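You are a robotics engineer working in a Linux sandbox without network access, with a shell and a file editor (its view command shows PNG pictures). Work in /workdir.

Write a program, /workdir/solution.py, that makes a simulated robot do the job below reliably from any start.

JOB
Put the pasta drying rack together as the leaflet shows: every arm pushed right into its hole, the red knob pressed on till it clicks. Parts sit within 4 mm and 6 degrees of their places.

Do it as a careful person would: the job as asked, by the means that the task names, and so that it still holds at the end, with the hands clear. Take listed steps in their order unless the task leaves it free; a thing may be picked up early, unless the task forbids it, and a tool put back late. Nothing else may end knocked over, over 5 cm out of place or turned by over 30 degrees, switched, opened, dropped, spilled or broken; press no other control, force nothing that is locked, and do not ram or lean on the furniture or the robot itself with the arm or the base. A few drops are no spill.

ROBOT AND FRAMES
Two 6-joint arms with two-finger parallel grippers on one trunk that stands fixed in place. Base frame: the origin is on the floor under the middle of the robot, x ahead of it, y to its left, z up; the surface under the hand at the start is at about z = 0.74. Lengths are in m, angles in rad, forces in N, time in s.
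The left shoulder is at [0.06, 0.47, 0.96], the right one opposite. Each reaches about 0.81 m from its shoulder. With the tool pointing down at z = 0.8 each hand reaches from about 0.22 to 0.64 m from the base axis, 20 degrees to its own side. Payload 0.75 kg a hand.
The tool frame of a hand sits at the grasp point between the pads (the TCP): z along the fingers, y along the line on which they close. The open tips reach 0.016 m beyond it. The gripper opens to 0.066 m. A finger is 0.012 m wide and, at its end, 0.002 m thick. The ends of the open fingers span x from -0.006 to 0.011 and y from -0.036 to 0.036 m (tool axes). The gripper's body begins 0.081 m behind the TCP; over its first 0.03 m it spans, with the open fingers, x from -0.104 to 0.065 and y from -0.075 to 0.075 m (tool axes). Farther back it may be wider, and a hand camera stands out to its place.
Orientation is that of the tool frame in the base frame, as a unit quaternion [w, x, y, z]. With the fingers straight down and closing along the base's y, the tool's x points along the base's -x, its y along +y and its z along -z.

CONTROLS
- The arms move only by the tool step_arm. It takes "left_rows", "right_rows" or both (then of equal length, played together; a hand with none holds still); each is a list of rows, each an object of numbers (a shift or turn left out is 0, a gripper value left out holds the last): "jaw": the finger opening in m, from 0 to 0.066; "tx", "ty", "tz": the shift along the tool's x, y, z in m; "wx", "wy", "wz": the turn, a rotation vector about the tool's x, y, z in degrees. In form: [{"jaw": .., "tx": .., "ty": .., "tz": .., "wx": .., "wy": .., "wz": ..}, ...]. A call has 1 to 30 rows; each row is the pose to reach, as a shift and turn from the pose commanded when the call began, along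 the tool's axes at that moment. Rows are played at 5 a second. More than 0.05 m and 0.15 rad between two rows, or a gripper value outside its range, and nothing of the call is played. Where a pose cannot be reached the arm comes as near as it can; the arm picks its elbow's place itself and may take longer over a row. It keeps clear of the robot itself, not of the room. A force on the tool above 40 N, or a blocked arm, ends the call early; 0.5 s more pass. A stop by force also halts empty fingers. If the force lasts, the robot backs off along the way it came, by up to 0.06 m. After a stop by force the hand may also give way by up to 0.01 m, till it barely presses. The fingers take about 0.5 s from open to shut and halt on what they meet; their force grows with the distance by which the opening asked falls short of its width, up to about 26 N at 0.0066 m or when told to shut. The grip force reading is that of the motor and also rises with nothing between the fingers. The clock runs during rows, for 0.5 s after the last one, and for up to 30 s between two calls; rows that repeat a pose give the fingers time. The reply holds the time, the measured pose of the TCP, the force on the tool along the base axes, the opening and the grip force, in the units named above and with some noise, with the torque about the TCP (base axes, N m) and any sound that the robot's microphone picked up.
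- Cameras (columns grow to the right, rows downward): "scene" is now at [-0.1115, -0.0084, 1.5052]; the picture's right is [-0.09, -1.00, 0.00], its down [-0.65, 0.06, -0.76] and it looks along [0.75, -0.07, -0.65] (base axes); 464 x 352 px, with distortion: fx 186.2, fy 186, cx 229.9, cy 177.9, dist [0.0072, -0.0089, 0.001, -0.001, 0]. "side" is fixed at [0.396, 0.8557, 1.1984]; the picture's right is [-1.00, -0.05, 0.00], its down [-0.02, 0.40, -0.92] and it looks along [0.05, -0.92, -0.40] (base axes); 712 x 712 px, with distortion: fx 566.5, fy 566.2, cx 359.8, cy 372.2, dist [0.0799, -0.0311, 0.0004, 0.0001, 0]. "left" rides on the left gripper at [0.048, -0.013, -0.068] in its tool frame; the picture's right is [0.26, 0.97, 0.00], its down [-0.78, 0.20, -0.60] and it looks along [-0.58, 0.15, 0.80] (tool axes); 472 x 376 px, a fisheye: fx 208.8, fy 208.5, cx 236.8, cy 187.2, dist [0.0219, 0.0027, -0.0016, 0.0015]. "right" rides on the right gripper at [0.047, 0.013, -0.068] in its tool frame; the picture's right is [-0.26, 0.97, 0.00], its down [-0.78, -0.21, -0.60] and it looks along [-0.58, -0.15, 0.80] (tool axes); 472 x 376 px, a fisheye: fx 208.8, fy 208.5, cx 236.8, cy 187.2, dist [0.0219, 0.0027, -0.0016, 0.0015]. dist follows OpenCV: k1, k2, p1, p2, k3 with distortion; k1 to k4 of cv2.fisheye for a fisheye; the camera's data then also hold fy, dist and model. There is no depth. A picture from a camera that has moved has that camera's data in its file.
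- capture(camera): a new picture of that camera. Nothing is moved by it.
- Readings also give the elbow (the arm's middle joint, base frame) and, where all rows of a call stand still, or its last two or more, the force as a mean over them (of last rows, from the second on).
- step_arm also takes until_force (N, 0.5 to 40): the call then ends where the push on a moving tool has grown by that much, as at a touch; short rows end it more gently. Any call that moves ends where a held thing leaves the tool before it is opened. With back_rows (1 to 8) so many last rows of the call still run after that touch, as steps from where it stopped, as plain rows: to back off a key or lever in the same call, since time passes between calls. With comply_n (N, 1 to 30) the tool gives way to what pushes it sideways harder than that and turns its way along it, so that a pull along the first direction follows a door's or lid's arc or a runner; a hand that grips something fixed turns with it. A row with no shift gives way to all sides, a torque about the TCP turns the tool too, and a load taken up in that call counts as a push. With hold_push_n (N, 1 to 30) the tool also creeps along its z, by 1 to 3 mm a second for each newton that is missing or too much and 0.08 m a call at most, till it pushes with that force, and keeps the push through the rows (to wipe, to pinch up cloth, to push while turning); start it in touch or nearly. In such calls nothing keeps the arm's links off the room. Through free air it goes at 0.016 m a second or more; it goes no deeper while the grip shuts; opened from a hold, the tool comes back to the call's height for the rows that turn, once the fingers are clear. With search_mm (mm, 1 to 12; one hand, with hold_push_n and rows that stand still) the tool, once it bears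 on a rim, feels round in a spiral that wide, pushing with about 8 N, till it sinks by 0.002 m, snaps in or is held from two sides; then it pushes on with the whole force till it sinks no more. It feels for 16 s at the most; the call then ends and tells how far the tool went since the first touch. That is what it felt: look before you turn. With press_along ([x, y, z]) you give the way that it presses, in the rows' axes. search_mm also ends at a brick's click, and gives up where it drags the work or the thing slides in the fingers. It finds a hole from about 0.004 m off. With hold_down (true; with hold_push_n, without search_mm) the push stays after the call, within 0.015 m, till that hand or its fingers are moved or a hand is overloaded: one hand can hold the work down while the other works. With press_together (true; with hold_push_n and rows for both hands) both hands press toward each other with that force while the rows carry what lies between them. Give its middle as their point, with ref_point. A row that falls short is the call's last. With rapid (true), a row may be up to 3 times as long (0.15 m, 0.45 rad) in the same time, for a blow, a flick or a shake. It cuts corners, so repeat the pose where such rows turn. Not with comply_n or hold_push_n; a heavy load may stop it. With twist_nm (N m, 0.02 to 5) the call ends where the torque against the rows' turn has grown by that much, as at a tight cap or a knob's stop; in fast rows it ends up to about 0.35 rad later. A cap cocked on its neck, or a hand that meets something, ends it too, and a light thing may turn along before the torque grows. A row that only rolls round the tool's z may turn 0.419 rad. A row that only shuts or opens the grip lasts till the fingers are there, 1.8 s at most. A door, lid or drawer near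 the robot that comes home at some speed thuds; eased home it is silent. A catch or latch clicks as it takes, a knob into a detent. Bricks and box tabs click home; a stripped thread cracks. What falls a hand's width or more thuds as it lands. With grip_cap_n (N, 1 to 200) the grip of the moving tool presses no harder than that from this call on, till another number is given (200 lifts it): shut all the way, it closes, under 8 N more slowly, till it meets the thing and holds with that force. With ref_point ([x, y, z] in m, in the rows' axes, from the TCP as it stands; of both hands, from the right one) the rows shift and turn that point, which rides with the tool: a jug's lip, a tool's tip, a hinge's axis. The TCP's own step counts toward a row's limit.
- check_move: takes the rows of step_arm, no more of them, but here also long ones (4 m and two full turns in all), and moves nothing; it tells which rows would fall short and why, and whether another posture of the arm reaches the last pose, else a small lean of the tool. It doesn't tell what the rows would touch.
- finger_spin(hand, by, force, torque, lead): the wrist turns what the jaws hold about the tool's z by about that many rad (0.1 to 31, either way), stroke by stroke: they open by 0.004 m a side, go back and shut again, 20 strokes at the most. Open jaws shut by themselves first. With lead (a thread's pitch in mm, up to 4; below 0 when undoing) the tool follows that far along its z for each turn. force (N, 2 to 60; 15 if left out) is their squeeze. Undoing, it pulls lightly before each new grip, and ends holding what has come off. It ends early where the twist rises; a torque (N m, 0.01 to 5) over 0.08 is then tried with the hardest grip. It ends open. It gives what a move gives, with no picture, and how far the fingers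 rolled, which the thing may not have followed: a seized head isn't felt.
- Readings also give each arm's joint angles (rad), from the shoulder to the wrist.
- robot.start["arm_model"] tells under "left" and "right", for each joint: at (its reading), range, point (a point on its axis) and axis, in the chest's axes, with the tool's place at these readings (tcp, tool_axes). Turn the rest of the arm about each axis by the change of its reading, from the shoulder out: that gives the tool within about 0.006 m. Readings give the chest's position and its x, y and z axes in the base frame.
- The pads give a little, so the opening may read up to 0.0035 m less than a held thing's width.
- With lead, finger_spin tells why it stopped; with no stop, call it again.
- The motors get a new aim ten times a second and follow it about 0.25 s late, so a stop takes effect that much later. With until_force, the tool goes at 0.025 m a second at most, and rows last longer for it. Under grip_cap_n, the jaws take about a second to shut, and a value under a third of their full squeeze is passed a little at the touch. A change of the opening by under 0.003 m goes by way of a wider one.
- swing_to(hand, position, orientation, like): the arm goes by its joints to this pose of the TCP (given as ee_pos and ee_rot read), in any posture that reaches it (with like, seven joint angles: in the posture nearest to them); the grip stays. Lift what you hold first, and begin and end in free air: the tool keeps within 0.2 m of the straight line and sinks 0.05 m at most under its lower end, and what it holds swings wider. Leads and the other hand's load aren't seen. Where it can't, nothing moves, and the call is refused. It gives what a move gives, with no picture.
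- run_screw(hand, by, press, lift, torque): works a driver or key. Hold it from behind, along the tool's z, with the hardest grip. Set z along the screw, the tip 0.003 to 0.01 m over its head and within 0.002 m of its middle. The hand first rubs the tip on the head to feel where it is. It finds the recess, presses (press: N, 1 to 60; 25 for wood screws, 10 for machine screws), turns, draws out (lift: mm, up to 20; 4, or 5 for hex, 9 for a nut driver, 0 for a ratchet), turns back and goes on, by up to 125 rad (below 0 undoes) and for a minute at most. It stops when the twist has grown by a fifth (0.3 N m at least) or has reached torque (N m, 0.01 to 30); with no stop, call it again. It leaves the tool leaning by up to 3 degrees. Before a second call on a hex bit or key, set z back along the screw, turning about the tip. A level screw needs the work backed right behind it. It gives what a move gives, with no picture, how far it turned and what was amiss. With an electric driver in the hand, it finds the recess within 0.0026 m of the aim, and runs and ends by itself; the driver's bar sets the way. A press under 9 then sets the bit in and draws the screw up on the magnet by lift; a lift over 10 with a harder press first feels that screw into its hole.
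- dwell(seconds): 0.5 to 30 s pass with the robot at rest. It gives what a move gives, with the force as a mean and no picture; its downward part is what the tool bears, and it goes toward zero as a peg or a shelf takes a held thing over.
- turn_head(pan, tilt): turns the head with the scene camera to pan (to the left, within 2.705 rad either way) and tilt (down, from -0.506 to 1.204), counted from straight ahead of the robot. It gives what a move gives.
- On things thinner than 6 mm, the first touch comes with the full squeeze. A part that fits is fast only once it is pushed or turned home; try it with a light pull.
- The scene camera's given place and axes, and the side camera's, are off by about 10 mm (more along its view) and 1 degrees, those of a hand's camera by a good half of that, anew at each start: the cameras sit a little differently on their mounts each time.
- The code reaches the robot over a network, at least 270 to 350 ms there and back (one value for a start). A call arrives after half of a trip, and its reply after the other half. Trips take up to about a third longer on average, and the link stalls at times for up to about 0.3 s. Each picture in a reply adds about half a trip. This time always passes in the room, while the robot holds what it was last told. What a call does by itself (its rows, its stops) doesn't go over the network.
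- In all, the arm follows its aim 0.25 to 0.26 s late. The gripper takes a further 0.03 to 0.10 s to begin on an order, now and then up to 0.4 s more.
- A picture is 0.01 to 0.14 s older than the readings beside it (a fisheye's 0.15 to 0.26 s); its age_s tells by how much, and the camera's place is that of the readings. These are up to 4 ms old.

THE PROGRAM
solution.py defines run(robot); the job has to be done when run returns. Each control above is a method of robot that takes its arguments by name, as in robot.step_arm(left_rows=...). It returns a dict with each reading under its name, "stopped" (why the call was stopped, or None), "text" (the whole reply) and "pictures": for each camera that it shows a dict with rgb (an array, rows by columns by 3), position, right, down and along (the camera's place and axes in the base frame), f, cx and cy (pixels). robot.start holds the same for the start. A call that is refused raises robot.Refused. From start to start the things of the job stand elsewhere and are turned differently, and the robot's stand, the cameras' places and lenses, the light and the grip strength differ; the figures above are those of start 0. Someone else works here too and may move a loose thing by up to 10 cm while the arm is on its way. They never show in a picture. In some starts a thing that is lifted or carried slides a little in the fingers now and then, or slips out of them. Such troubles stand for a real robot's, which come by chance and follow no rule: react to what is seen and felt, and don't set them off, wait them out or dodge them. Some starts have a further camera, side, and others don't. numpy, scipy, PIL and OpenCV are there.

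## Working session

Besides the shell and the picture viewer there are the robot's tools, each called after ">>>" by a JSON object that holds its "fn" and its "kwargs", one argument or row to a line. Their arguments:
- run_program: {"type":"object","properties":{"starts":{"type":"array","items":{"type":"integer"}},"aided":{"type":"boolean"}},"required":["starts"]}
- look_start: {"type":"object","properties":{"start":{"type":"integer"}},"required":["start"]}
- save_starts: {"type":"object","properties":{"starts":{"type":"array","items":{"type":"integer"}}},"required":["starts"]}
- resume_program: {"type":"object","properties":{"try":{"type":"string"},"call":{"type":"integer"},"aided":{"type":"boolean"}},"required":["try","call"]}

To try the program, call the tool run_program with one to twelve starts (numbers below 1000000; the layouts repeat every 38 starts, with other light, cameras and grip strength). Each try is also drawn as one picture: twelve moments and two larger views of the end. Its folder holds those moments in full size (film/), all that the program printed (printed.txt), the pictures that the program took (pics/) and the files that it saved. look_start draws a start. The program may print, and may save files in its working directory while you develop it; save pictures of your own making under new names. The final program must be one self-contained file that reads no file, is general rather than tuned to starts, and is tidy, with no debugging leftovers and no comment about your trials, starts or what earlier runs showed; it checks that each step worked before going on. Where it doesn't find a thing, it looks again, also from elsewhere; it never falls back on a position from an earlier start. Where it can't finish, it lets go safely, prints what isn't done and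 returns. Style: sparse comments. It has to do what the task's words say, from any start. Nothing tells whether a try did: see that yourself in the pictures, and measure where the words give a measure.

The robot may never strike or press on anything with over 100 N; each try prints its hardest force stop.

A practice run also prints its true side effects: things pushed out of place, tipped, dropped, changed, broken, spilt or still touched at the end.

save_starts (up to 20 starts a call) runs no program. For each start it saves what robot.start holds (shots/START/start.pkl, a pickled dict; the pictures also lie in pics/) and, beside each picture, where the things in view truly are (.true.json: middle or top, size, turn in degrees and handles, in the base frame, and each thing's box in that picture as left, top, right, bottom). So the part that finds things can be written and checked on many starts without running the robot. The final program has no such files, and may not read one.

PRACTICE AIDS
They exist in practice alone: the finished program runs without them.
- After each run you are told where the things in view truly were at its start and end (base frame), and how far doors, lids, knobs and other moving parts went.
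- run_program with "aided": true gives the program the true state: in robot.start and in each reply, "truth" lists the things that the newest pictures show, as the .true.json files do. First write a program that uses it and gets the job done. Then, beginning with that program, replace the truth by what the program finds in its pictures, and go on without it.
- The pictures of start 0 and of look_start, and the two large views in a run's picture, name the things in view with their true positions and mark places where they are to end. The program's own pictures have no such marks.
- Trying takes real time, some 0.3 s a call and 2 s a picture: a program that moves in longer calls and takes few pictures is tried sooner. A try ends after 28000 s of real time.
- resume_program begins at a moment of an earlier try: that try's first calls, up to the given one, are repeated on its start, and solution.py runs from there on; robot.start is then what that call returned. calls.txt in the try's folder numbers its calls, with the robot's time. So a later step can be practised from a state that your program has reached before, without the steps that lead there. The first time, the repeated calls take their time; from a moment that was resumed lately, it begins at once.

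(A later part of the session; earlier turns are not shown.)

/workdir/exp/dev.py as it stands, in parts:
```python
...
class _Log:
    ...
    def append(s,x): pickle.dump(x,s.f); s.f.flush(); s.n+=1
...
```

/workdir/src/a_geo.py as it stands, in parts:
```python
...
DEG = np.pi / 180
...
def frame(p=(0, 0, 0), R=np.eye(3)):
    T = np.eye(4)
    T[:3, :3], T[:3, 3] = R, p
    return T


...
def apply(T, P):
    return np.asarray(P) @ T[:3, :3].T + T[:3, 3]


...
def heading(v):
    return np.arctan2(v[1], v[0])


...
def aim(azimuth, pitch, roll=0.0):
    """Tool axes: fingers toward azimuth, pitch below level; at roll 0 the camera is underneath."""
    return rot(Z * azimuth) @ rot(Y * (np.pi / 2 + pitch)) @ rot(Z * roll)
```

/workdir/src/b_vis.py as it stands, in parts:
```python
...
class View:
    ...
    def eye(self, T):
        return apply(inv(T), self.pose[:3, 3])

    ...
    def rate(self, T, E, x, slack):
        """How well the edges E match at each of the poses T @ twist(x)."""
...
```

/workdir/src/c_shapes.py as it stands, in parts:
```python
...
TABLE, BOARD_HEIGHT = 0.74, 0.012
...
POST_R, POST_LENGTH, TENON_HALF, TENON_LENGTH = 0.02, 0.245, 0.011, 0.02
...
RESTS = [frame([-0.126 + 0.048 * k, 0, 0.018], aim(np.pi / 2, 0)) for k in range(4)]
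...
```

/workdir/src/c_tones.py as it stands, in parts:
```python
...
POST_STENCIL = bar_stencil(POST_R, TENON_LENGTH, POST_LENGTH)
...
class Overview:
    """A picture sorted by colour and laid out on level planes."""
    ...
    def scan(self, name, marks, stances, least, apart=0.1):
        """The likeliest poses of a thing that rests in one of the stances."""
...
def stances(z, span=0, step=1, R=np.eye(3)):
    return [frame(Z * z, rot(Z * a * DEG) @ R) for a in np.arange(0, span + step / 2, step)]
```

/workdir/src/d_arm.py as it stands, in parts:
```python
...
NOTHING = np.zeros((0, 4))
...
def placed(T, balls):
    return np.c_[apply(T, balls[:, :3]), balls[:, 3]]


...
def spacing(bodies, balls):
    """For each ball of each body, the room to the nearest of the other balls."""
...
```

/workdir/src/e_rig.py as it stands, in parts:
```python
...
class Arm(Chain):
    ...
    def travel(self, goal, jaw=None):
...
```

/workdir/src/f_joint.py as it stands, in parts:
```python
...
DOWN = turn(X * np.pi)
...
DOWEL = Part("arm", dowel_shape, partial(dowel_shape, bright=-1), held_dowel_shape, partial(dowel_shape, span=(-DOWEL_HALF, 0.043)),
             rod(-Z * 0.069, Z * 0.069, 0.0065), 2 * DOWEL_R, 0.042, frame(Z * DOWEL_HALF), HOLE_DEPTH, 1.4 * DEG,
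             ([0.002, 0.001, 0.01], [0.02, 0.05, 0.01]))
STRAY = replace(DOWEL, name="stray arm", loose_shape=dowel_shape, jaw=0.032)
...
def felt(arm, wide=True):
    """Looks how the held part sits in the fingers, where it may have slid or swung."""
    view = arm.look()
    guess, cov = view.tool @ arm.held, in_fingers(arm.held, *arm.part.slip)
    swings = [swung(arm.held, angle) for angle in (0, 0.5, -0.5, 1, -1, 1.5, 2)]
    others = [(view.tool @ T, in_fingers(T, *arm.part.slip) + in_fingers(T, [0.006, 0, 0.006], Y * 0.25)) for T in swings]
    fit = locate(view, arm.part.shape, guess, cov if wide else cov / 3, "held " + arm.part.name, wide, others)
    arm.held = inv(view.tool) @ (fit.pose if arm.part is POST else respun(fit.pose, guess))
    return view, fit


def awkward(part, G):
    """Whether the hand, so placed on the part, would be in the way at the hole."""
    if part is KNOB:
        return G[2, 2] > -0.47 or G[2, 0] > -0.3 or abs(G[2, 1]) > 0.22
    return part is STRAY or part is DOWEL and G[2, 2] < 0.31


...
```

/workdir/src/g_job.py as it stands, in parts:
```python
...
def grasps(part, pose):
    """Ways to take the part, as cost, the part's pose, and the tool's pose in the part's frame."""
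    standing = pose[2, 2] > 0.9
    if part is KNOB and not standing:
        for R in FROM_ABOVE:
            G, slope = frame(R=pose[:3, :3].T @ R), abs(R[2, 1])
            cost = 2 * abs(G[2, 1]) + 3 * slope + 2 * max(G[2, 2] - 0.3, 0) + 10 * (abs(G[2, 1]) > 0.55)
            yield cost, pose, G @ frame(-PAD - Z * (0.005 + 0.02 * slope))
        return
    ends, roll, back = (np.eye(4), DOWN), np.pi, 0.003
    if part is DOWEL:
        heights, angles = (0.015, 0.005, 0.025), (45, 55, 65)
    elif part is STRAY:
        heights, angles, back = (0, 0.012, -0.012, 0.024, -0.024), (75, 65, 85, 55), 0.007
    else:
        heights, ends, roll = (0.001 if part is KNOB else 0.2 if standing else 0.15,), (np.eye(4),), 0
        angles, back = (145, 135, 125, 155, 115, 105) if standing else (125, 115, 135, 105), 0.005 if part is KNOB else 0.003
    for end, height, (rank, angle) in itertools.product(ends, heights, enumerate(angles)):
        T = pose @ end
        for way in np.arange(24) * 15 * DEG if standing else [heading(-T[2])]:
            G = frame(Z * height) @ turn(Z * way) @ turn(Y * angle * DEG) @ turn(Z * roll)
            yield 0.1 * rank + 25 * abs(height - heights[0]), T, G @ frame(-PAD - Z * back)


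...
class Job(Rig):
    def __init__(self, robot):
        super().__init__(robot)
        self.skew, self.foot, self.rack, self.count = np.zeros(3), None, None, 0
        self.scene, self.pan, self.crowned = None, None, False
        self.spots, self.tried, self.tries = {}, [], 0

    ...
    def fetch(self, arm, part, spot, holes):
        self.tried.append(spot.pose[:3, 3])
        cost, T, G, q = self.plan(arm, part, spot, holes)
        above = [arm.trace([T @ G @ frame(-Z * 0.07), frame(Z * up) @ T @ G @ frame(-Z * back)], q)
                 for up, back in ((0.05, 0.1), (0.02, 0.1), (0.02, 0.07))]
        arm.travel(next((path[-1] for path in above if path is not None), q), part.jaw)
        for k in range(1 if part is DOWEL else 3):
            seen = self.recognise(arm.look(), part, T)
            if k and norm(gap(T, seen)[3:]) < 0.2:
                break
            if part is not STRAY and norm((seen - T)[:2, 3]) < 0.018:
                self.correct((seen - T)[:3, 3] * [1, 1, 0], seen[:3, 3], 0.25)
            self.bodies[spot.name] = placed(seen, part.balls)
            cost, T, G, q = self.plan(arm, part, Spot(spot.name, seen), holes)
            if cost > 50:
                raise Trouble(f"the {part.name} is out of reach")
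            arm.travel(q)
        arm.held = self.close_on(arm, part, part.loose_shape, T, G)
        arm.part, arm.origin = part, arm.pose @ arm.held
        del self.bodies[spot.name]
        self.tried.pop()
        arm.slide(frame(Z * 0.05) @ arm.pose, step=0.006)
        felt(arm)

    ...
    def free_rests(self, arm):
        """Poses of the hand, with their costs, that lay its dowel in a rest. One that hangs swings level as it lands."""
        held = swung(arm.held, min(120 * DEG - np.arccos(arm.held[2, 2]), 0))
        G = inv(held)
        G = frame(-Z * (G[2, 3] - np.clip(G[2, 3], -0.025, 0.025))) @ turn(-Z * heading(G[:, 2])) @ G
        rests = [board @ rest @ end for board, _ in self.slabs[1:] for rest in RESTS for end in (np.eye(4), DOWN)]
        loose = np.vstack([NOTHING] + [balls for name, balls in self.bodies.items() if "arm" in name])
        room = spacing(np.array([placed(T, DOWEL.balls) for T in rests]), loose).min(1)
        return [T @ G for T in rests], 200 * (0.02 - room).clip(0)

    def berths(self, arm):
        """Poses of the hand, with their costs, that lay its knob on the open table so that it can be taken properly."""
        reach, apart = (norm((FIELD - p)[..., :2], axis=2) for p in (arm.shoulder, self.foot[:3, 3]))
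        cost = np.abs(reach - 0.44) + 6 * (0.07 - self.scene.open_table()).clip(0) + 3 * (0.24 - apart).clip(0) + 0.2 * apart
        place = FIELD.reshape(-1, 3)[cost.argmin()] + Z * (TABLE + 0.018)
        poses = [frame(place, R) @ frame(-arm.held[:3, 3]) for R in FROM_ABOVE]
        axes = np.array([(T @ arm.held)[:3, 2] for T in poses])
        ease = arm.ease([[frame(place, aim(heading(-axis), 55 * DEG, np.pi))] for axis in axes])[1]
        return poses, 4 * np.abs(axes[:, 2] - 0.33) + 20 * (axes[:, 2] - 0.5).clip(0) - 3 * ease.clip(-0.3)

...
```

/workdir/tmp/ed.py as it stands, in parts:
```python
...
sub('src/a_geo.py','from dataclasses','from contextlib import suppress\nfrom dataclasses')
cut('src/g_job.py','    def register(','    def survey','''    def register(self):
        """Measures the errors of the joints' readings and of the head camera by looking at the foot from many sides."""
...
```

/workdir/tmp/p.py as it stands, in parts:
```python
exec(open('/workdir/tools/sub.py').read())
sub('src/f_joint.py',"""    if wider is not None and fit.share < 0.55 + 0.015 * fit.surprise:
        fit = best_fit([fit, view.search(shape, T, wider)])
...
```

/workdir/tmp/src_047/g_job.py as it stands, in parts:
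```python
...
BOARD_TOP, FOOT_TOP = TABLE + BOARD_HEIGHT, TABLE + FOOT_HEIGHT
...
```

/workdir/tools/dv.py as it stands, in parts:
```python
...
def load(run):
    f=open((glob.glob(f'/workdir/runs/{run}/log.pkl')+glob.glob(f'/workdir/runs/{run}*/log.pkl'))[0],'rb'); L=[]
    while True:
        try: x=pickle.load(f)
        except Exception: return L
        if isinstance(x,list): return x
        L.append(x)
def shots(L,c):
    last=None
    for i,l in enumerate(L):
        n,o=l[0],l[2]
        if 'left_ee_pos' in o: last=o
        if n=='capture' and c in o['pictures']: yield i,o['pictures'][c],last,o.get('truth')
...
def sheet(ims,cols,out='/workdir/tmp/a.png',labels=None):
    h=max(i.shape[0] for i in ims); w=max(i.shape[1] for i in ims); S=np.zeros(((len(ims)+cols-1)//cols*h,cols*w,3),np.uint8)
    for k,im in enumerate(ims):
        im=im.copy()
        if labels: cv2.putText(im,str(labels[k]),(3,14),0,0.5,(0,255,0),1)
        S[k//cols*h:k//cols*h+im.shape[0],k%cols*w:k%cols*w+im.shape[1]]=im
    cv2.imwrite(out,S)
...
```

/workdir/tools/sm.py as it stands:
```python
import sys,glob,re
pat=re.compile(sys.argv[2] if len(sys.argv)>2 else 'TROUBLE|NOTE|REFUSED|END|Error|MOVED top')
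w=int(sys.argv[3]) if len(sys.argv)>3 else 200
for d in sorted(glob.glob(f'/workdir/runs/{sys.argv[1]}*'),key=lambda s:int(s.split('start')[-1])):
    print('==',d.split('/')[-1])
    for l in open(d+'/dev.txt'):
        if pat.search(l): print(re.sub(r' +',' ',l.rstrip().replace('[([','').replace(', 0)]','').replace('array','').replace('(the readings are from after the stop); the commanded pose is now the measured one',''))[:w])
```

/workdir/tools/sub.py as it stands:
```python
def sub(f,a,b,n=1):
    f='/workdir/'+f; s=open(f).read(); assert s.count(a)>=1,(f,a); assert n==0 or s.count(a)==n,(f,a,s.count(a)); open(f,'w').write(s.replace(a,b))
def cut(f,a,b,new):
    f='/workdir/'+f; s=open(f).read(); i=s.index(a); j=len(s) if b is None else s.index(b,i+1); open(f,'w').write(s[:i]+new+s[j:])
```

```bash
cd /workdir && cat > tmp/e1.py <<'E'
exec(open('tools/sub.py').read())
sub('src/f_joint.py','(0, 0.5, -0.5, 1, -1, 1.5, 2)','(0, 0.5, -0.4, 1, 1.5, 2)')
sub('src/f_joint.py','part is DOWEL and G[2, 2] < 0.31','part is DOWEL and not 0.31 < G[2, 2] < 0.88')
sub('src/g_job.py','(145, 135, 125, 155, 115, 105) if standing','(145, 135, 125, 155, 115, 105, 95) if standing')
sub('src/g_job.py','self.spots, self.tried, self.tries = {}, [], 0','self.spots, self.vacated, self.tried, self.tries = {}, [], [], 0')
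sub('src/g_job.py','''            if part is not STRAY and norm((seen - T)[:2, 3]) < 0.018:''','''            if part is DOWEL and seen[2, 3] < BOARD_TOP + 0.011:
                part, holes = STRAY, []
            if part is not STRAY and norm((seen - T)[:2, 3]) < 0.018:''')
sub('src/g_job.py','''            arm.travel(q)
        arm.held = self.close_on''','''            arm.travel(q, part.jaw)
        arm.held = self.close_on''')
sub('src/g_job.py','''        del self.bodies[spot.name]
''','''        self.vacated += [frame(arm.origin[:3, 3], aim(heading(arm.origin[:, 2]), 0))] * (part is DOWEL)
        del self.bodies[spot.name]
''')
cut('src/g_job.py','        rests = [board @ rest @ end','    def berths','''        rests = [(0, T) for T in self.vacated] + [(2, board @ rest) for board, _ in self.slabs[1:] for rest in RESTS]
        costs, rests = zip(*[(cost, T @ end) for cost, T in rests for end in (np.eye(4), DOWN)])
        loose = np.vstack([NOTHING] + [balls for name, balls in self.bodies.items() if "arm" in name])
        room = spacing(np.array([placed(T, DOWEL.balls) for T in rests]), loose).min(1)
        return [T @ G for T in rests], costs + 200 * (0.02 - room).clip(0)

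''')
E
python tmp/e1.py && cat src/a_geo.py | sed -n 1,98p | grep -A8 "^def aim\|^def respun\|^def heading" && ./build.sh chaospost
```

```text
def respun(T, like):
    """T, spun about its own z so that it lies as near as it can to like."""
    return frame(T[:3, 3], between(like[:3, 2], T[:3, 2]) @ like[:3, :3])


def adjoint(T):
    A = np.kron(np.eye(2), T[:3, :3])
    A[:3, 3:] = np.cross(T[:3, 3], T[:3, :3].T).T
    return A
--
def heading(v):
    return np.arctan2(v[1], v[0])


def wrap(angle, period=2 * np.pi):
    return (angle + period / 2) % period - period / 2


def aim(azimuth, pitch, roll=0.0):
    """Tool axes: fingers toward azimuth, pitch below level; at roll 0 the camera is underneath."""
    return rot(Z * azimuth) @ rot(Y * (np.pi / 2 + pitch)) @ rot(Z * roll)
```

>>> {"fn": "run_program", "kwargs": {
  "starts": [189,152,157,160,165,170,176,181],
  "aided": true
}}

```text
start 189: the program ran to its end; ended at 303 s after 217 calls; force stops 1, the hardest at 40 N; side effects: rack post on the floor; picture: runs/052_start189/film.png
truly, at the start (base frame, m): rack foot middle [0.556, -0.019, 0.753], turned 146.0 degrees; rack post middle [0.771, 0.147, 0.862], turned -28.0 degrees; drying arm middle [0.448, 0.297, 0.77], turned -78.0 degrees; drying arm middle [0.465, -0.255, 0.77], turned -94.0 degrees; drying arm middle [0.495, 0.307, 0.77], turned -78.0 degrees; drying arm middle [0.513, -0.258, 0.77], turned -94.0 degrees; drying arm middle [0.542, 0.316, 0.77], turned -78.0 degrees; drying arm middle [0.561, -0.262, 0.77], turned -94.0 degrees; drying arm middle [0.589, 0.326, 0.77], turned -78.0 degrees; drying arm middle [0.609, -0.265, 0.77], turned -94.0 degrees; top knob middle [0.717, -0.209, 0.773], turned 139.0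 degrees; drying board middle [0.572, 0.323, 0.756], turned -78.0 degrees
truly, at the end (base frame, m): rack foot middle [0.482, -0.002, 0.753], turned 146.0 degrees; rack post middle [0.638, -0.102, 0.02], turned 0.0 degrees; drying arm middle [0.448, 0.297, 0.77], turned -78.0 degrees; drying arm middle [0.465, -0.255, 0.77], turned -94.0 degrees; drying arm middle [0.495, 0.307, 0.77], turned -78.0 degrees; drying arm middle [0.513, -0.258, 0.77], turned -94.0 degrees; drying arm middle [0.542, 0.316, 0.77], turned -78.0 degrees; drying arm middle [0.561, -0.262, 0.77], turned -94.0 degrees; drying arm middle [0.589, 0.326, 0.77], turned -78.0 degrees; drying arm middle [0.609, -0.265, 0.77], turned -94.0 degrees; top knob middle [0.717, -0.209, 0.773], turned 139.0 degrees
GAVE UP no post was found

start 152: the program ran to its end; ended at 333 s after 233 calls; force stops 0; side effects: none; picture: runs/052_start152/film.png
truly, at the start (base frame, m): rack foot middle [0.412, 0.001, 0.753], turned 110.0 degrees; rack post middle [0.695, 0.236, 0.862], turned -60.0 degrees; drying arm middle [0.393, 0.295, 0.77], turned -99.0 degrees; drying arm middle [0.424, -0.346, 0.77], turned -64.0 degrees; drying arm middle [0.441, 0.288, 0.77], turned -99.0 degrees; drying arm middle [0.467, -0.325, 0.77], turned -64.0 degrees; drying arm middle [0.488, 0.28, 0.77], turned -99.0 degrees; drying arm middle [0.51, -0.304, 0.77], turned -64.0 degrees; drying arm middle [0.535, 0.273, 0.77], turned -99.0 degrees; drying arm middle [0.553, -0.283, 0.77], turned -64.0 degrees; top knob middle [0.615, -0.248, 0.773], turned 112.0 degrees; drying board middle [0.518, 0.276, 0.756], turned -99.0 degrees
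truly, at the end (base frame, m): rack foot middle [0.412, 0.001, 0.753], turned 110.0 degrees; rack post middle [0.551, 0.109, 0.767], turned 172.0 degrees; drying arm middle [0.393, 0.295, 0.77], turned -99.0 degrees; drying arm middle [0.424, -0.346, 0.77], turned -64.0 degrees; drying arm middle [0.441, 0.288, 0.77], turned -99.0 degrees; drying arm middle [0.467, -0.325, 0.77], turned -64.0 degrees; drying arm middle [0.515, 0.255, 0.779], turned -140.0 degrees; drying arm middle [0.51, -0.304, 0.77], turned -64.0 degrees; drying arm middle [0.537, 0.273, 0.77], turned -98.0 degrees; drying arm middle [0.553, -0.283, 0.77], turned -64.0 degrees; top knob middle [0.615, -0.248, 0.773], turned 112.0 degrees
GAVE UP no post was found

start 157: the program ran to its end; ended at 338 s after 247 calls; force stops 0; side effects: none; picture: runs/052_start157/film.png
truly, at the start (base frame, m): rack foot middle [0.555, -0.079, 0.753], turned -137.0 degrees; rack post middle [0.646, 0.076, 0.862], turned -164.0 degrees; drying arm middle [0.325, 0.224, 0.77], turned -89.0 degrees; drying arm middle [0.335, -0.376, 0.77], turned -84.0 degrees; drying arm middle [0.373, 0.225, 0.77], turned -89.0 degrees; drying arm middle [0.383, -0.371, 0.77], turned -84.0 degrees; drying arm middle [0.421, 0.225, 0.77], turned -89.0 degrees; drying arm middle [0.43, -0.367, 0.77], turned -84.0 degrees; drying arm middle [0.469, 0.225, 0.77], turned -89.0 degrees; drying arm middle [0.478, -0.362, 0.77], turned -84.0 degrees; top knob middle [0.605, -0.394, 0.773], turned 122.0 degrees; drying board middle [0.451, 0.225, 0.756], turned -89.0 degrees; drying board middle [0.458, -0.364, 0.754], turned -84.0 degrees
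truly, at the end (base frame, m): rack foot middle [0.479, -0.096, 0.753], turned -137.0 degrees; rack post middle [0.629, -0.073, 0.76], turned -125.0 degrees; drying arm middle [0.325, 0.224, 0.77], turned -89.0 degrees; drying arm middle [0.335, -0.376, 0.77], turned -84.0 degrees; drying arm middle [0.373, 0.225, 0.77], turned -89.0 degrees; drying arm middle [0.383, -0.371, 0.77], turned -84.0 degrees; drying arm middle [0.421, 0.225, 0.77], turned -89.0 degrees; drying arm middle [0.43, -0.367, 0.77], turned -84.0 degrees; drying arm middle [0.469, 0.225, 0.77], turned -89.0 degrees; drying arm middle [0.478, -0.362, 0.77], turned -84.0 degrees; top knob middle [0.605, -0.394, 0.773], turned 122.0 degrees; drying board middle [0.458, -0.364, 0.754], turned -84.0 degrees
GAVE UP no post was found

start 160: the program ran to its end; ended at 306 s after 227 calls; force stops 0; side effects: none; picture: runs/052_start160/film.png
truly, at the start (base frame, m): rack foot middle [0.473, 0.133, 0.753], turned -92.0 degrees; rack post middle [0.649, 0.117, 0.862], turned -18.0 degrees; drying arm middle [0.351, 0.364, 0.77], turned -87.0 degrees; drying arm middle [0.377, -0.207, 0.77], turned -91.0 degrees; drying arm middle [0.399, 0.366, 0.77], turned -87.0 degrees; drying arm middle [0.425, -0.208, 0.77], turned -91.0 degrees; drying arm middle [0.447, 0.368, 0.77], turned -87.0 degrees; drying arm middle [0.473, -0.209, 0.77], turned -91.0 degrees; drying arm middle [0.495, 0.37, 0.77], turned -87.0 degrees; drying arm middle [0.521, -0.21, 0.77], turned -91.0 degrees; top knob middle [0.64, -0.178, 0.773], turned -103.0 degrees; drying board middle [0.477, 0.369, 0.756], turned -87.0 degrees; drying board middle [0.501, -0.21, 0.754], turned -91.0 degrees
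truly, at the end (base frame, m): rack foot middle [0.467, 0.023, 0.753], turned -94.0 degrees; rack post middle [0.664, 0.106, 0.76], turned 42.0 degrees; drying arm middle [0.351, 0.364, 0.77], turned -87.0 degrees; drying arm middle [0.377, -0.207, 0.77], turned -91.0 degrees; drying arm middle [0.399, 0.366, 0.77], turned -87.0 degrees; drying arm middle [0.425, -0.208, 0.77], turned -91.0 degrees; drying arm middle [0.447, 0.368, 0.77], turned -87.0 degrees; drying arm middle [0.473, -0.209, 0.77], turned -91.0 degrees; drying arm middle [0.495, 0.37, 0.77], turned -87.0 degrees; drying arm middle [0.521, -0.21, 0.77], turned -91.0 degrees; top knob middle [0.64, -0.178, 0.773], turned -103.0 degrees; drying board middle [0.477, 0.369, 0.756], turned -87.0 degrees
GAVE UP the post wasn't seen where it should be

start 165: the program ran to its end; ended at 174 s after 122 calls; force stops 0; side effects: none; picture: runs/052_start165/film.png
truly, at the start (base frame, m): rack foot middle [0.393, -0.024, 0.753], turned -31.0 degrees; rack post middle [0.665, 0.286, 0.862], turned 45.0 degrees; drying arm middle [0.325, 0.347, 0.77], turned -99.0 degrees; drying arm middle [0.333, -0.249, 0.77], turned -93.0 degrees; drying arm middle [0.372, 0.339, 0.77], turned -99.0 degrees; drying arm middle [0.381, -0.252, 0.77], turned -93.0 degrees; drying arm middle [0.42, 0.331, 0.77], turned -99.0 degrees; drying arm middle [0.429, -0.255, 0.77], turned -93.0 degrees; drying arm middle [0.467, 0.323, 0.77], turned -99.0 degrees; drying arm middle [0.477, -0.257, 0.77], turned -93.0 degrees; top knob middle [0.579, -0.31, 0.773], turned 151.0 degrees; drying board middle [0.449, 0.326, 0.756], turned -99.0 degrees; drying board middle [0.457, -0.256, 0.754],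 turned -93.0 degrees
truly, at the end (base frame, m): rack foot middle [0.458, -0.011, 0.753], turned -30.0 degrees; rack post middle [0.458, -0.011, 0.867], turned 60.0 degrees; drying arm middle [0.325, 0.347, 0.77], turned -99.0 degrees; drying arm middle [0.333, -0.249, 0.77], turned -93.0 degrees; drying arm middle [0.372, 0.339, 0.77], turned -99.0 degrees; drying arm middle [0.381, -0.252, 0.77], turned -93.0 degrees; drying arm middle [0.42, 0.331, 0.77], turned -99.0 degrees; drying arm middle [0.429, -0.255, 0.77], turned -93.0 degrees; drying arm middle [0.467, 0.323, 0.77], turned -99.0 degrees; drying arm middle [0.477, -0.257, 0.77], turned -93.0 degrees; top knob middle [0.579, -0.31, 0.773], turned 151.0 degrees; drying board middle [0.449, 0.326, 0.756], turned -99.0 degrees; drying board middle [0.457, -0.256, 0.754], turned -93.0 degrees

start 170: the program ran to its end; ended at 337 s after 247 calls; force stops 0; side effects: none; picture: runs/052_start170/film.png
truly, at the start (base frame, m): rack foot middle [0.407, 0.098, 0.753], turned -53.0 degrees; rack post middle [0.301, 0.302, 0.862], turned 31.0 degrees; drying arm middle [0.349, 0.43, 0.77], turned -90.0 degrees; drying arm middle [0.357, -0.185, 0.77], turned -81.0 degrees; drying arm middle [0.397, 0.43, 0.77], turned -90.0 degrees; drying arm middle [0.404, -0.178, 0.77], turned -81.0 degrees; drying arm middle [0.445, 0.43, 0.77], turned -90.0 degrees; drying arm middle [0.452, -0.17, 0.77], turned -81.0 degrees; drying arm middle [0.493, 0.43, 0.77], turned -90.0 degrees; drying arm middle [0.499, -0.163, 0.77], turned -81.0 degrees; top knob middle [0.614, -0.176, 0.773], turned -35.0 degrees; drying board middle [0.475, 0.43, 0.756], turned -90.0 degrees; drying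 board middle [0.479, -0.166, 0.754], turned -81.0 degrees
truly, at the end (base frame, m): rack foot middle [0.449, 0.056, 0.753], turned -56.0 degrees; rack post middle [0.382, 0.237, 0.775], turned -56.0 degrees; drying arm middle [0.349, 0.43, 0.77], turned -90.0 degrees; drying arm middle [0.357, -0.185, 0.77], turned -81.0 degrees; drying arm middle [0.397, 0.43, 0.77], turned -90.0 degrees; drying arm middle [0.404, -0.178, 0.77], turned -81.0 degrees; drying arm middle [0.445, 0.43, 0.77], turned -90.0 degrees; drying arm middle [0.452, -0.17, 0.77], turned -81.0 degrees; drying arm middle [0.493, 0.43, 0.77], turned -90.0 degrees; drying arm middle [0.499, -0.163, 0.77], turned -81.0 degrees; top knob middle [0.614, -0.176, 0.773], turned -35.0 degrees; drying board middle [0.475, 0.43, 0.756], turned -90.0 degrees
GAVE UP no post was found

start 176: the program ran to its end; ended at 371 s after 252 calls; force stops 0; side effects: none; picture: runs/052_start176/film.png
truly, at the start (base frame, m): rack foot middle [0.463, -0.111, 0.753], turned 108.0 degrees; rack post middle [0.318, 0.054, 0.862], turned 103.0 degrees; drying arm middle [0.319, 0.221, 0.77], turned -96.0 degrees; drying arm middle [0.301, -0.37, 0.77], turned -90.0 degrees; drying arm middle [0.367, 0.215, 0.77], turned -96.0 degrees; drying arm middle [0.349, -0.37, 0.77], turned -90.0 degrees; drying arm middle [0.414, 0.21, 0.77], turned -96.0 degrees; drying arm middle [0.397, -0.37, 0.77], turned -90.0 degrees; drying arm middle [0.462, 0.204, 0.77], turned -96.0 degrees; drying arm middle [0.445, -0.37, 0.77], turned -90.0 degrees; top knob middle [0.611, -0.363, 0.761], turned -164.0 degrees; drying board middle [0.444, 0.207, 0.756], turned -96.0 degrees; drying board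 middle [0.425, -0.37, 0.754], turned -90.0 degrees
truly, at the end (base frame, m): rack foot middle [0.464, -0.028, 0.753], turned 111.0 degrees; rack post middle [0.368, -0.071, 0.76], turned -162.0 degrees; drying arm middle [0.319, 0.221, 0.77], turned -96.0 degrees; drying arm middle [0.301, -0.37, 0.77], turned -90.0 degrees; drying arm middle [0.367, 0.215, 0.77], turned -96.0 degrees; drying arm middle [0.349, -0.37, 0.77], turned -90.0 degrees; drying arm middle [0.414, 0.21, 0.77], turned -96.0 degrees; drying arm middle [0.397, -0.37, 0.77], turned -90.0 degrees; drying arm middle [0.462, 0.204, 0.77], turned -96.0 degrees; drying arm middle [0.445, -0.37, 0.77], turned -90.0 degrees; top knob middle [0.611, -0.363, 0.761], turned -164.0 degrees; drying board middle [0.425, -0.37, 0.754], turned -90.0 degrees
GAVE UP no post was found

start 181: the program ran to its end; ended at 350 s after 254 calls; force stops 0; side effects: none; picture: runs/052_start181/film.png
truly, at the start (base frame, m): rack foot middle [0.399, -0.036, 0.753], turned 67.0 degrees; rack post middle [0.273, 0.133, 0.862], turned -137.0 degrees; drying arm middle [0.308, 0.274, 0.77], turned -89.0 degrees; drying arm middle [0.301, -0.32, 0.77], turned -90.0 degrees; drying arm middle [0.356, 0.275, 0.77], turned -89.0 degrees; drying arm middle [0.349, -0.32, 0.77], turned -90.0 degrees; drying arm middle [0.404, 0.276, 0.77], turned -89.0 degrees; drying arm middle [0.397, -0.32, 0.77], turned -90.0 degrees; drying arm middle [0.452, 0.277, 0.77], turned -89.0 degrees; drying arm middle [0.445, -0.32, 0.77], turned -90.0 degrees; top knob middle [0.554, -0.26, 0.773], turned -56.0 degrees; drying board middle [0.434, 0.277, 0.756], turned -89.0 degrees; drying board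 middle [0.425, -0.32, 0.754], turned -90.0 degrees
truly, at the end (base frame, m): rack foot middle [0.356, -0.06, 0.753], turned 67.0 degrees; rack post middle [0.248, -0.043, 0.76], turned -24.0 degrees; drying arm middle [0.308, 0.274, 0.77], turned -89.0 degrees; drying arm middle [0.301, -0.32, 0.77], turned -90.0 degrees; drying arm middle [0.356, 0.275, 0.77], turned -89.0 degrees; drying arm middle [0.349, -0.32, 0.77], turned -90.0 degrees; drying arm middle [0.404, 0.276, 0.77], turned -89.0 degrees; drying arm middle [0.397, -0.32, 0.77], turned -90.0 degrees; drying arm middle [0.452, 0.277, 0.77], turned -89.0 degrees; drying arm middle [0.445, -0.32, 0.77], turned -90.0 degrees; top knob middle [0.554, -0.26, 0.773], turned -56.0 degrees; drying board middle [0.425, -0.32, 0.754], turned -90.0 degrees; drying board middle [0.434, 0.277, 0.756], turned -89.0 degrees
GAVE UP no post was found
```

```bash
cd /workdir && python tools/sm.py 052 'DROP|NOTE(?!.*snap)|gripped' 160; cat > tmp/t24.py <<'E'
exec(open('/workdir/tools/dv.py').read())
S=[]
for d in sorted(glob.glob('runs/052*')):
    L=load(d[5:]); c=[int(l.split()[0]) for l in open(d+'/dev.txt') if 'DROP' in l][0]
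    st=pickle.loads(list(pickle.load(open(d+'/states.pkl','rb')).values())[-1])[2]
    i,pic,last,truth=[s for s in shots(L,'scene') if s[0]>c][0]
    S.append((d[5:],pic,st['skew'],truth))
pickle.dump(S,open('tmp/posts052.pkl','wb'))
sheet([cv2.resize(s[1]['rgb'][80:290,70:400,::-1],None,fx=1.5,fy=1.5,interpolation=cv2.INTER_CUBIC) for s in S],3,labels=[s[0] for s in S])
E
python tmp/t24.py
```

```text
== 052_start152
 52 gripped left post 0.0392 [-0.3 -0. 1. -0. -0.1 -0. ]
 56 DROP at [ 0.4162 -0.0009 1.0279]
== 052_start157
 64 gripped left post 0.039 [ 0.3 -0. -0.5 -0.2 -0. 0.1]
 70 DROP at [ 0.5317 -0.019 1.0201]
== 052_start160
 61 gripped left post 0.0393 [-0.5 -0. 0.4 -0.1 0. -0.1]
 65 DROP at [0.537 0.0811 1.0595]
 66 NOTE step_arm ['heard: thud']
== 052_start165
 67 gripped left post 0.0392 [-0.7 -0. -0.2 -0.1 -0. -0.2]
 71 DROP at [0.5705 0.1327 1.0957]
 72 NOTE step_arm ['heard: thud']
 91 gripped left post 0.0392 [ 0.3 0. 0.5 0.1 -0. -0. ]
== 052_start170
 65 gripped left post 0.0392 [-0.3 -0. 0. -0.1 0.2 0.1]
 70 DROP at [0.4538 0.0931 1.0347]
== 052_start176
 72 gripped right post 0.0396 [ 0.3 -0. 0.4 -0. -0.1 -0.1]
 75 DROP at [0.3658 0.0331 1.0291]
== 052_start181
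 74 gripped left post 0.0389 [ 0.2 -0. 1.2 0.1 -0.1 -0.3]
 77 DROP at [0.3193 0.0573 1.0299]
== 052_start189
 66 gripped left post 0.0387 [-0.1 -0. 0.5 -0.2 0.1 0.1]
 67 NOTE step_arm ['stopped in row 10 (left hand): the force on the tool passed its limit at 40 N ']
 77 DROP at [0.4432 0.1797 1.0984]
 78 NOTE step_arm ['heard: thud']
 79 NOTE step_arm ['heard: thud, thud']
```

View /workdir/tmp/a.png

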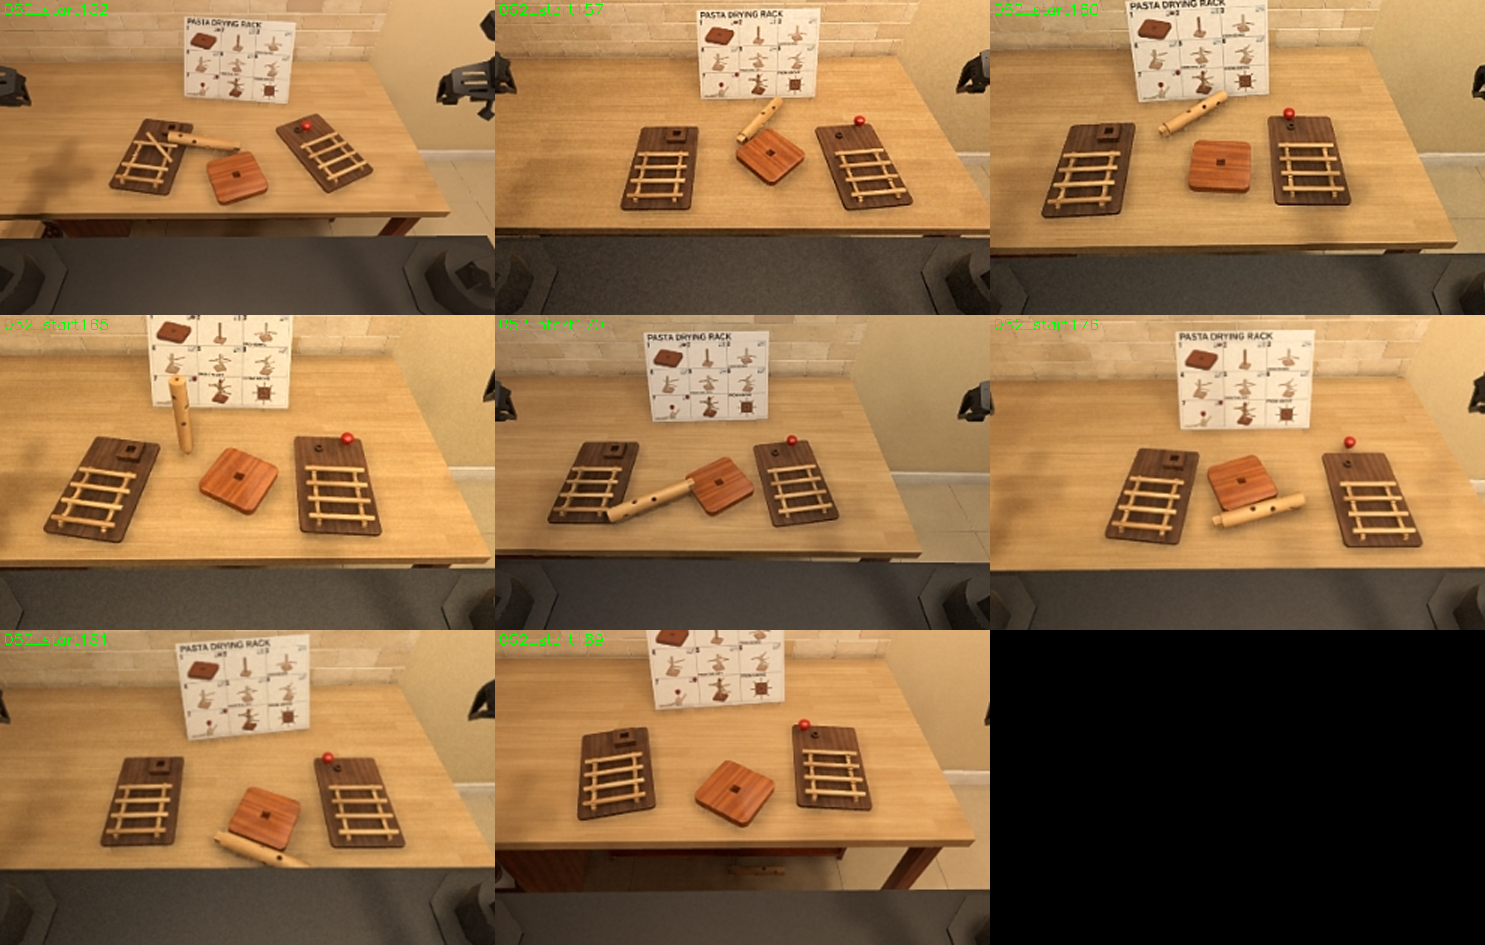

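```bash
cd /workdir && cat src/b_vis.py | sed -n 95,221p; cat > tmp/t25.py <<'E'
exec(open('/workdir/tools/dv.py').read())
S=pickle.load(open('tmp/posts052.pkl','rb')); ims=[]
for name,pic,skew,truth in S:
    v=View(pic); v.pose=frame(skew)@v.pose; sc=Overview(v)
    print(name,[(t['centre'],t['yaw'],t['tilt']) for t in truth if 'post' in t['name']])
    t=time.time()
    st=[T@frame(-Z*POST_LENGTH/2) for T in stances(TABLE+POST_R+0.004,175,5,aim(0,0))]
    for nm,ss in (('stand',stances(TABLE+0.003)),('lie',st)):
        F=sc.scan('wood',POST_STENCIL,ss,0.2)
        print('  ',nm,[(apply(T,Z*POST_LENGTH/2)[:2].round(2).tolist(),round(heading(T[:,2])/DEG),round(float(sc.rate('wood',POST_STENCIL,T)),2)) for T in F],round(time.time()-t,1))
    ims.append(cv2.resize(np.uint8(255*sc.maps['wood'][80:290,70:400,None].repeat(3,2)),None,fx=1.5,fy=1.5))
sheet(ims,3)
E
python tmp/t25.py
```

```text
        rest.free, rest.maps = self.free.copy(), {}
        for P in bodies:
            hull = cv2.convexHull(np.clip(self.project(P), -2000, 2000).astype(np.int32))
            cv2.fillConvexPoly(rest.free, hull, 0)
            cv2.polylines(rest.free, [hull], True, 0, 5 if self.fisheye else 2)
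        return rest

    def doubt(self, T, shift=0.0, yaw=0.0):
        """How far from T a thing may show: the hand's own error, and its being shifted or turned on the table."""
        A = adjoint(inv(frame(R=T[:3, :3])))
        return spread(0.005, 0.04, self.eye(T)) + A @ spread([shift, shift, 0.2 * shift], [0, 0, yaw]) @ A.T

    def upright(self, T, height):
        """T without the hand's tilt, for a thing known to stand upright at this height."""
        eye, R = self.pose[:3, 3], between(T[:3, 2], Z)
        return frame(np.r_[(eye + R @ (T[:3, 3] - eye))[:2], height], R @ T[:3, :3])

    def linearise(self, T, E):
        """Pixels of the edge points, their normals and polarity, and how they move with T."""
        M = inv(self.pose) @ T
        P = apply(M, E[:, :3])
        uv = self.lens(P)
        G = np.stack([self.lens(P + 1e-5 * M[:3, i]) - uv for i in range(3)], -1) / 1e-5
        normal = unit(np.einsum("nij,nj->ni", G, E[:, 3:6]))[:, ::-1] * [-1, 1]
        g = np.einsum("ni,nij->nj", normal, G)
        return uv, normal, np.sign((g * E[:, 6:]).sum(1)), np.c_[g, np.cross(E[:, :3], g)]

    def probe(self, uv, normal, polarity, reach):
        """Offset and weight of the likeliest edge along each normal."""
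        s = np.arange(-reach - 1, reach + 1.01, 0.5)
        at = uv[:, None] + s[:, None] * normal[:, None]
        along = (normal[:, ::-1] * [-1, 1])[:, None]
        profile = sum(self.sample(at + k * along) for k in (-1.2, 0, 1.2)) / 3
        step = (profile[:, 2:] - profile[:, :-2]) / self.level
        free = self.sample(at, self.free) > 0.99
        g = norm(step, axis=2) * (step.sum(2) * polarity[:, None] >= 0)
        peak = (g[:, 1:-1] >= g[:, 2:]) & (g[:, 1:-1] > g[:, :-2]) & free[:, :-4] & free[:, 4:]
        rank = peak * np.sqrt(g[:, 1:-1]) * np.exp(-(s[2:-2] / reach) ** 2)
        n, i = np.arange(len(uv)), rank.argmax(1)
        a, b, c = g[n, i], g[n, i + 1], g[n, i + 2]
        weight = (rank.max(1) > 0) * np.clip((b - 2.5) / 8, 0, 1)
        offset = s[i + 2] + 0.25 * (a - c) / np.minimum(a - 2 * b + c, -1e-6)
        return np.where(weight > 0, offset, 0), weight, free[:, len(s) // 2 - 2:len(s) // 2 + 3].all(1)

    def refine(self, shape, T, cov, reaches=(5, 3, 2, 2), prior=None):
        prior, stiff = T if prior is None else prior, inv(cov) * 0.5
        for reach in reaches:
            uv, normal, polarity, J = self.linearise(T, shape(self.eye(T)))
            offset, weight, seen = self.probe(uv, normal, polarity, reach)
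            pull, dx = stiff @ gap(T, prior), np.zeros(6)
            for width in reach * np.array([0.8, 0.5, 0.35, 0.3]):
                w = weight / (1 + ((J @ dx - offset) / width) ** 2) ** 2
                info = J.T @ (J * w[:, None]) + stiff
                dx = np.linalg.solve(info, J.T @ (w * offset) + pull)
            T = T @ twist(dx)
        hits = (np.sqrt(weight) * np.exp(-((J @ dx - offset) / 0.8) ** 2))[seen].sum()
        surprise = gap(prior, T) @ stiff @ gap(prior, T)
        return Fit(T, info, hits / max(seen.sum(), 0.3 * len(seen)), surprise, hits - 0.3 * seen.sum() - surprise)

    def edge_maps(self, slack):
        """Edge strength within slack pixels, for 16 directions with a polarity and 16 without."""
        if slack not in self.maps:
            soft = cv2.GaussianBlur(self.rgb, (0, 0), 0.8) / (8 * self.level)
            gx, gy = cv2.Sobel(soft, -1, 1, 0), cv2.Sobel(soft, -1, 0, 1)
            steps = [gx * float(np.cos(a)) + gy * float(np.sin(a)) for a in np.arange(8) * np.pi / 8]
            sizes = [np.sqrt(cv2.transform(s * s, np.ones((1, 3)))) for s in steps]
            free = cv2.erode(self.free, np.ones((3, 3)))
            plain = [np.maximum(sizes[k] - sizes[k - 4], 0) * free for k in range(8)]
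            plain = [m / (m + 6) for m in plain]
            signed = [plain[k % 8] * ((cv2.transform(steps[k % 8], np.ones((1, 3))) > 0) == (k < 8)) for k in range(16)]
            disc = cv2.getStructuringElement(cv2.MORPH_ELLIPSE, (2 * slack + 1,) * 2)
            maps = [cv2.GaussianBlur(cv2.dilate(m, disc), (0, 0), 0.5 + 0.5 * slack) for m in signed + plain]
            maps = [(m - 0.5 * cv2.blur(m, (41, 41)) - 0.1) * free for m in maps]
            self.maps[slack] = np.pad(np.stack(maps + maps[16:]), ((0, 0), (1, 1), (1, 1)))
        return self.maps[slack]

    def rate(self, T, E, x, slack):
        """How well the edges E match at each of the poses T @ twist(x)."""
        M, maps = inv(self.pose) @ T, self.edge_maps(slack)
        R = np.float32(M[:3, :3] @ rot(x[:, 3:])).transpose(0, 2, 1)
        t = np.float32(apply(M, x[:, :3]))[:, None]
        uv = self.lens(np.float32(E[:, :3]) @ R + t)
        d = self.lens(np.float32(E[:, :3] + 1e-3 * E[:, 3:6]) @ R + t) - uv
        polarity = self.linearise(T, E)[2]
        way = np.rint(np.arctan2(d[..., 0], -d[..., 1]) * (8 / np.pi)).astype(np.int32)
        way = (way + 8 * (polarity < 0)) % 16 + 16 * (polarity == 0)
        col, row = (np.clip(uv[..., i] + 1.5, 0, maps.shape[2 - i] - 1).astype(np.int32) for i in (0, 1))
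        return maps[way, row, col].mean(1)

    def search(self, shape, T, cov, count=12000):
        """The best fit of the shape anywhere within cov of T."""
        rng, root = np.random.default_rng(0), np.linalg.cholesky(cov)
        E = shape(self.eye(T))
        shown = self.sample(self.project(apply(T, E[:, :3])), np.ones_like(self.free)) > 0
        E = E[shown] if shown.sum() > 15 else E
        E = E[::len(E) // 60 + 1]
        J = self.linearise(T, E)[3] @ root
        metric = J.T @ J / len(J)
        x = rng.standard_normal((count, 6)) * 1.3
        for slack, keep in ((5, 150), (5, 100), (3, 60), (3, 40), (2, 20), (1, 8)):
            x = x[np.argsort(0.003 * (x * x).sum(1) - self.rate(T, E, x @ root.T, slack))]
            best = []
            while len(x) and len(best) < keep:
                best.append(x[0])
                x = x[(((x - x[0]) @ metric) * (x - x[0])).sum(1) > (slack + 1) ** 2]
            jitter = np.linalg.cholesky(inv(metric * 3 / slack ** 2 + np.eye(6) * 2))
            x = np.repeat(best, 3000 // len(best), 0)
            x = np.vstack([best, x + rng.standard_normal(x.shape) @ jitter.T])
        return best_fit(self.refine(shape, T @ twist(root @ b), cov, (4, 3, 2, 2), T) for b in best)

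    def whirl(self, shape, T):
        """The best fit of a post that stands about at T but may face any way."""
        cov = spread(0.003, [0.02, 0.02, 0.15], Z * 0.2)
        return best_fit(self.refine(shape, T @ turn(Z * a), cov) for a in np.arange(30) * 12 * DEG).pose, cov

    def tumble(self, shape, T):
        """The best fit of a knob that is about at T but may stand or lie any way."""
        standing = self.refine(shape, frame(T[:3, 3]), spread(0.003, 0.04))
        lying = best_fit(self.refine(shape, frame(T[:3, 3], R), spread(0.003, [0.15, 0.15, 0.01])) for R in KNOB_RESTS)
        return (lying if lying.share > standing.share + 0.1 else standing).pose, spread(0.003, 0.04)

    def follow(self, shape, T, cov):
        """As search, but quick where the thing shows close to T."""
        fit = self.refine(shape, T, cov, (6, 4, 3, 2, 2))
        return fit if fit.share > 0.7 else best_fit([fit, self.search(shape, T, cov, 4000)])


052_start152 [([0.551, 0.109, 0.767], 172.0, 86)]
   stand [([0.2, 0.7], 0, 0.13)] 0.0
   lie [([0.57, 0.1], 75, 0.44), ([0.53, 0.01], 60, 0.36), ([0.28, 0.7], 0, 0.09), ([0.56, -0.35], 20, 0.2)] 0.1
052_start157 [([0.629, -0.073, 0.76], -125.0, 90)]
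   stand [] 0.0
   lie [([0.64, -0.1], 150, 0.73), ([0.55, -0.04], 145, 0.41), ([0.72, -0.15], 150, 0.35), ([0.52, -0.44], 5, 0.2)] 0.1
052_start160 [([0.664, 0.106, 0.76], 42.0, 90)]
   stand [] 0.0
   lie [([0.66, 0.09], 130, 0.63), ([0.59, 0.17], 135, 0.38), ([0.72, 0.01], 135, 0.33), ([0.54, -0.01], 90, 0.21)] 0.1
052_start165 [([0.567, 0.131, 0.862], 57.0, 0)]
   stand [([0.54, 0.12], 0, 0.87), ([0.65, 0.15], 0, 0.57), ([0.44, 0.11], 0, 0.39), ([0.75, 0.17], 0, 0.29)] 0.0
   lie [([0.76, 0.17], 10, 0.8), ([0.64, 0.14], 15, 0.8), ([0.86, 0.2], 20, 0.41), ([0.54, 0.12], 15, 0.38)] 0.1
052_start170 [([0.382, 0.237, 0.775], -56.0, 91)]
   stand [] 0.0
   lie [([0.39, 0.24], 120, 0.5), ([0.46, 0.14], 140, 0.31), ([0.34, 0.34], 100, 0.29), ([0.49, -0.01], 35, 0.2)] 0.1
052_start176 [([0.368, -0.071, 0.76], -162.0, 90)]
   stand [] 0.0
   lie [([0.36, -0.08], 100, 0.4), ([0.33, 0.02], 95, 0.25), ([0.4, -0.32], 0, 0.27), ([0.33, 0.26], 85, 0.23)] 0.1
052_start181 [([0.248, -0.043, 0.76], -24.0, 90)]
   stand [([0.26, 0.04], 0, 0.23)] 0.0
   lie [([0.24, -0.06], 70, 0.64), ([0.28, 0.04], 65, 0.48), ([0.39, 0.0], 155, 0.25), ([0.4, -0.39], 90, 0.22)] 0.1
052_start189 [([0.638, -0.102, 0.02], 0.0, 90)]
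   stand [] 0.0
   lie [([0.44, 0.6], 90, 0.25), ([0.54, -0.06], 60, 0.2), ([0.54, 0.54], 90, 0.23), ([0.34, -0.38], 90, 0.23)] 0.1
```

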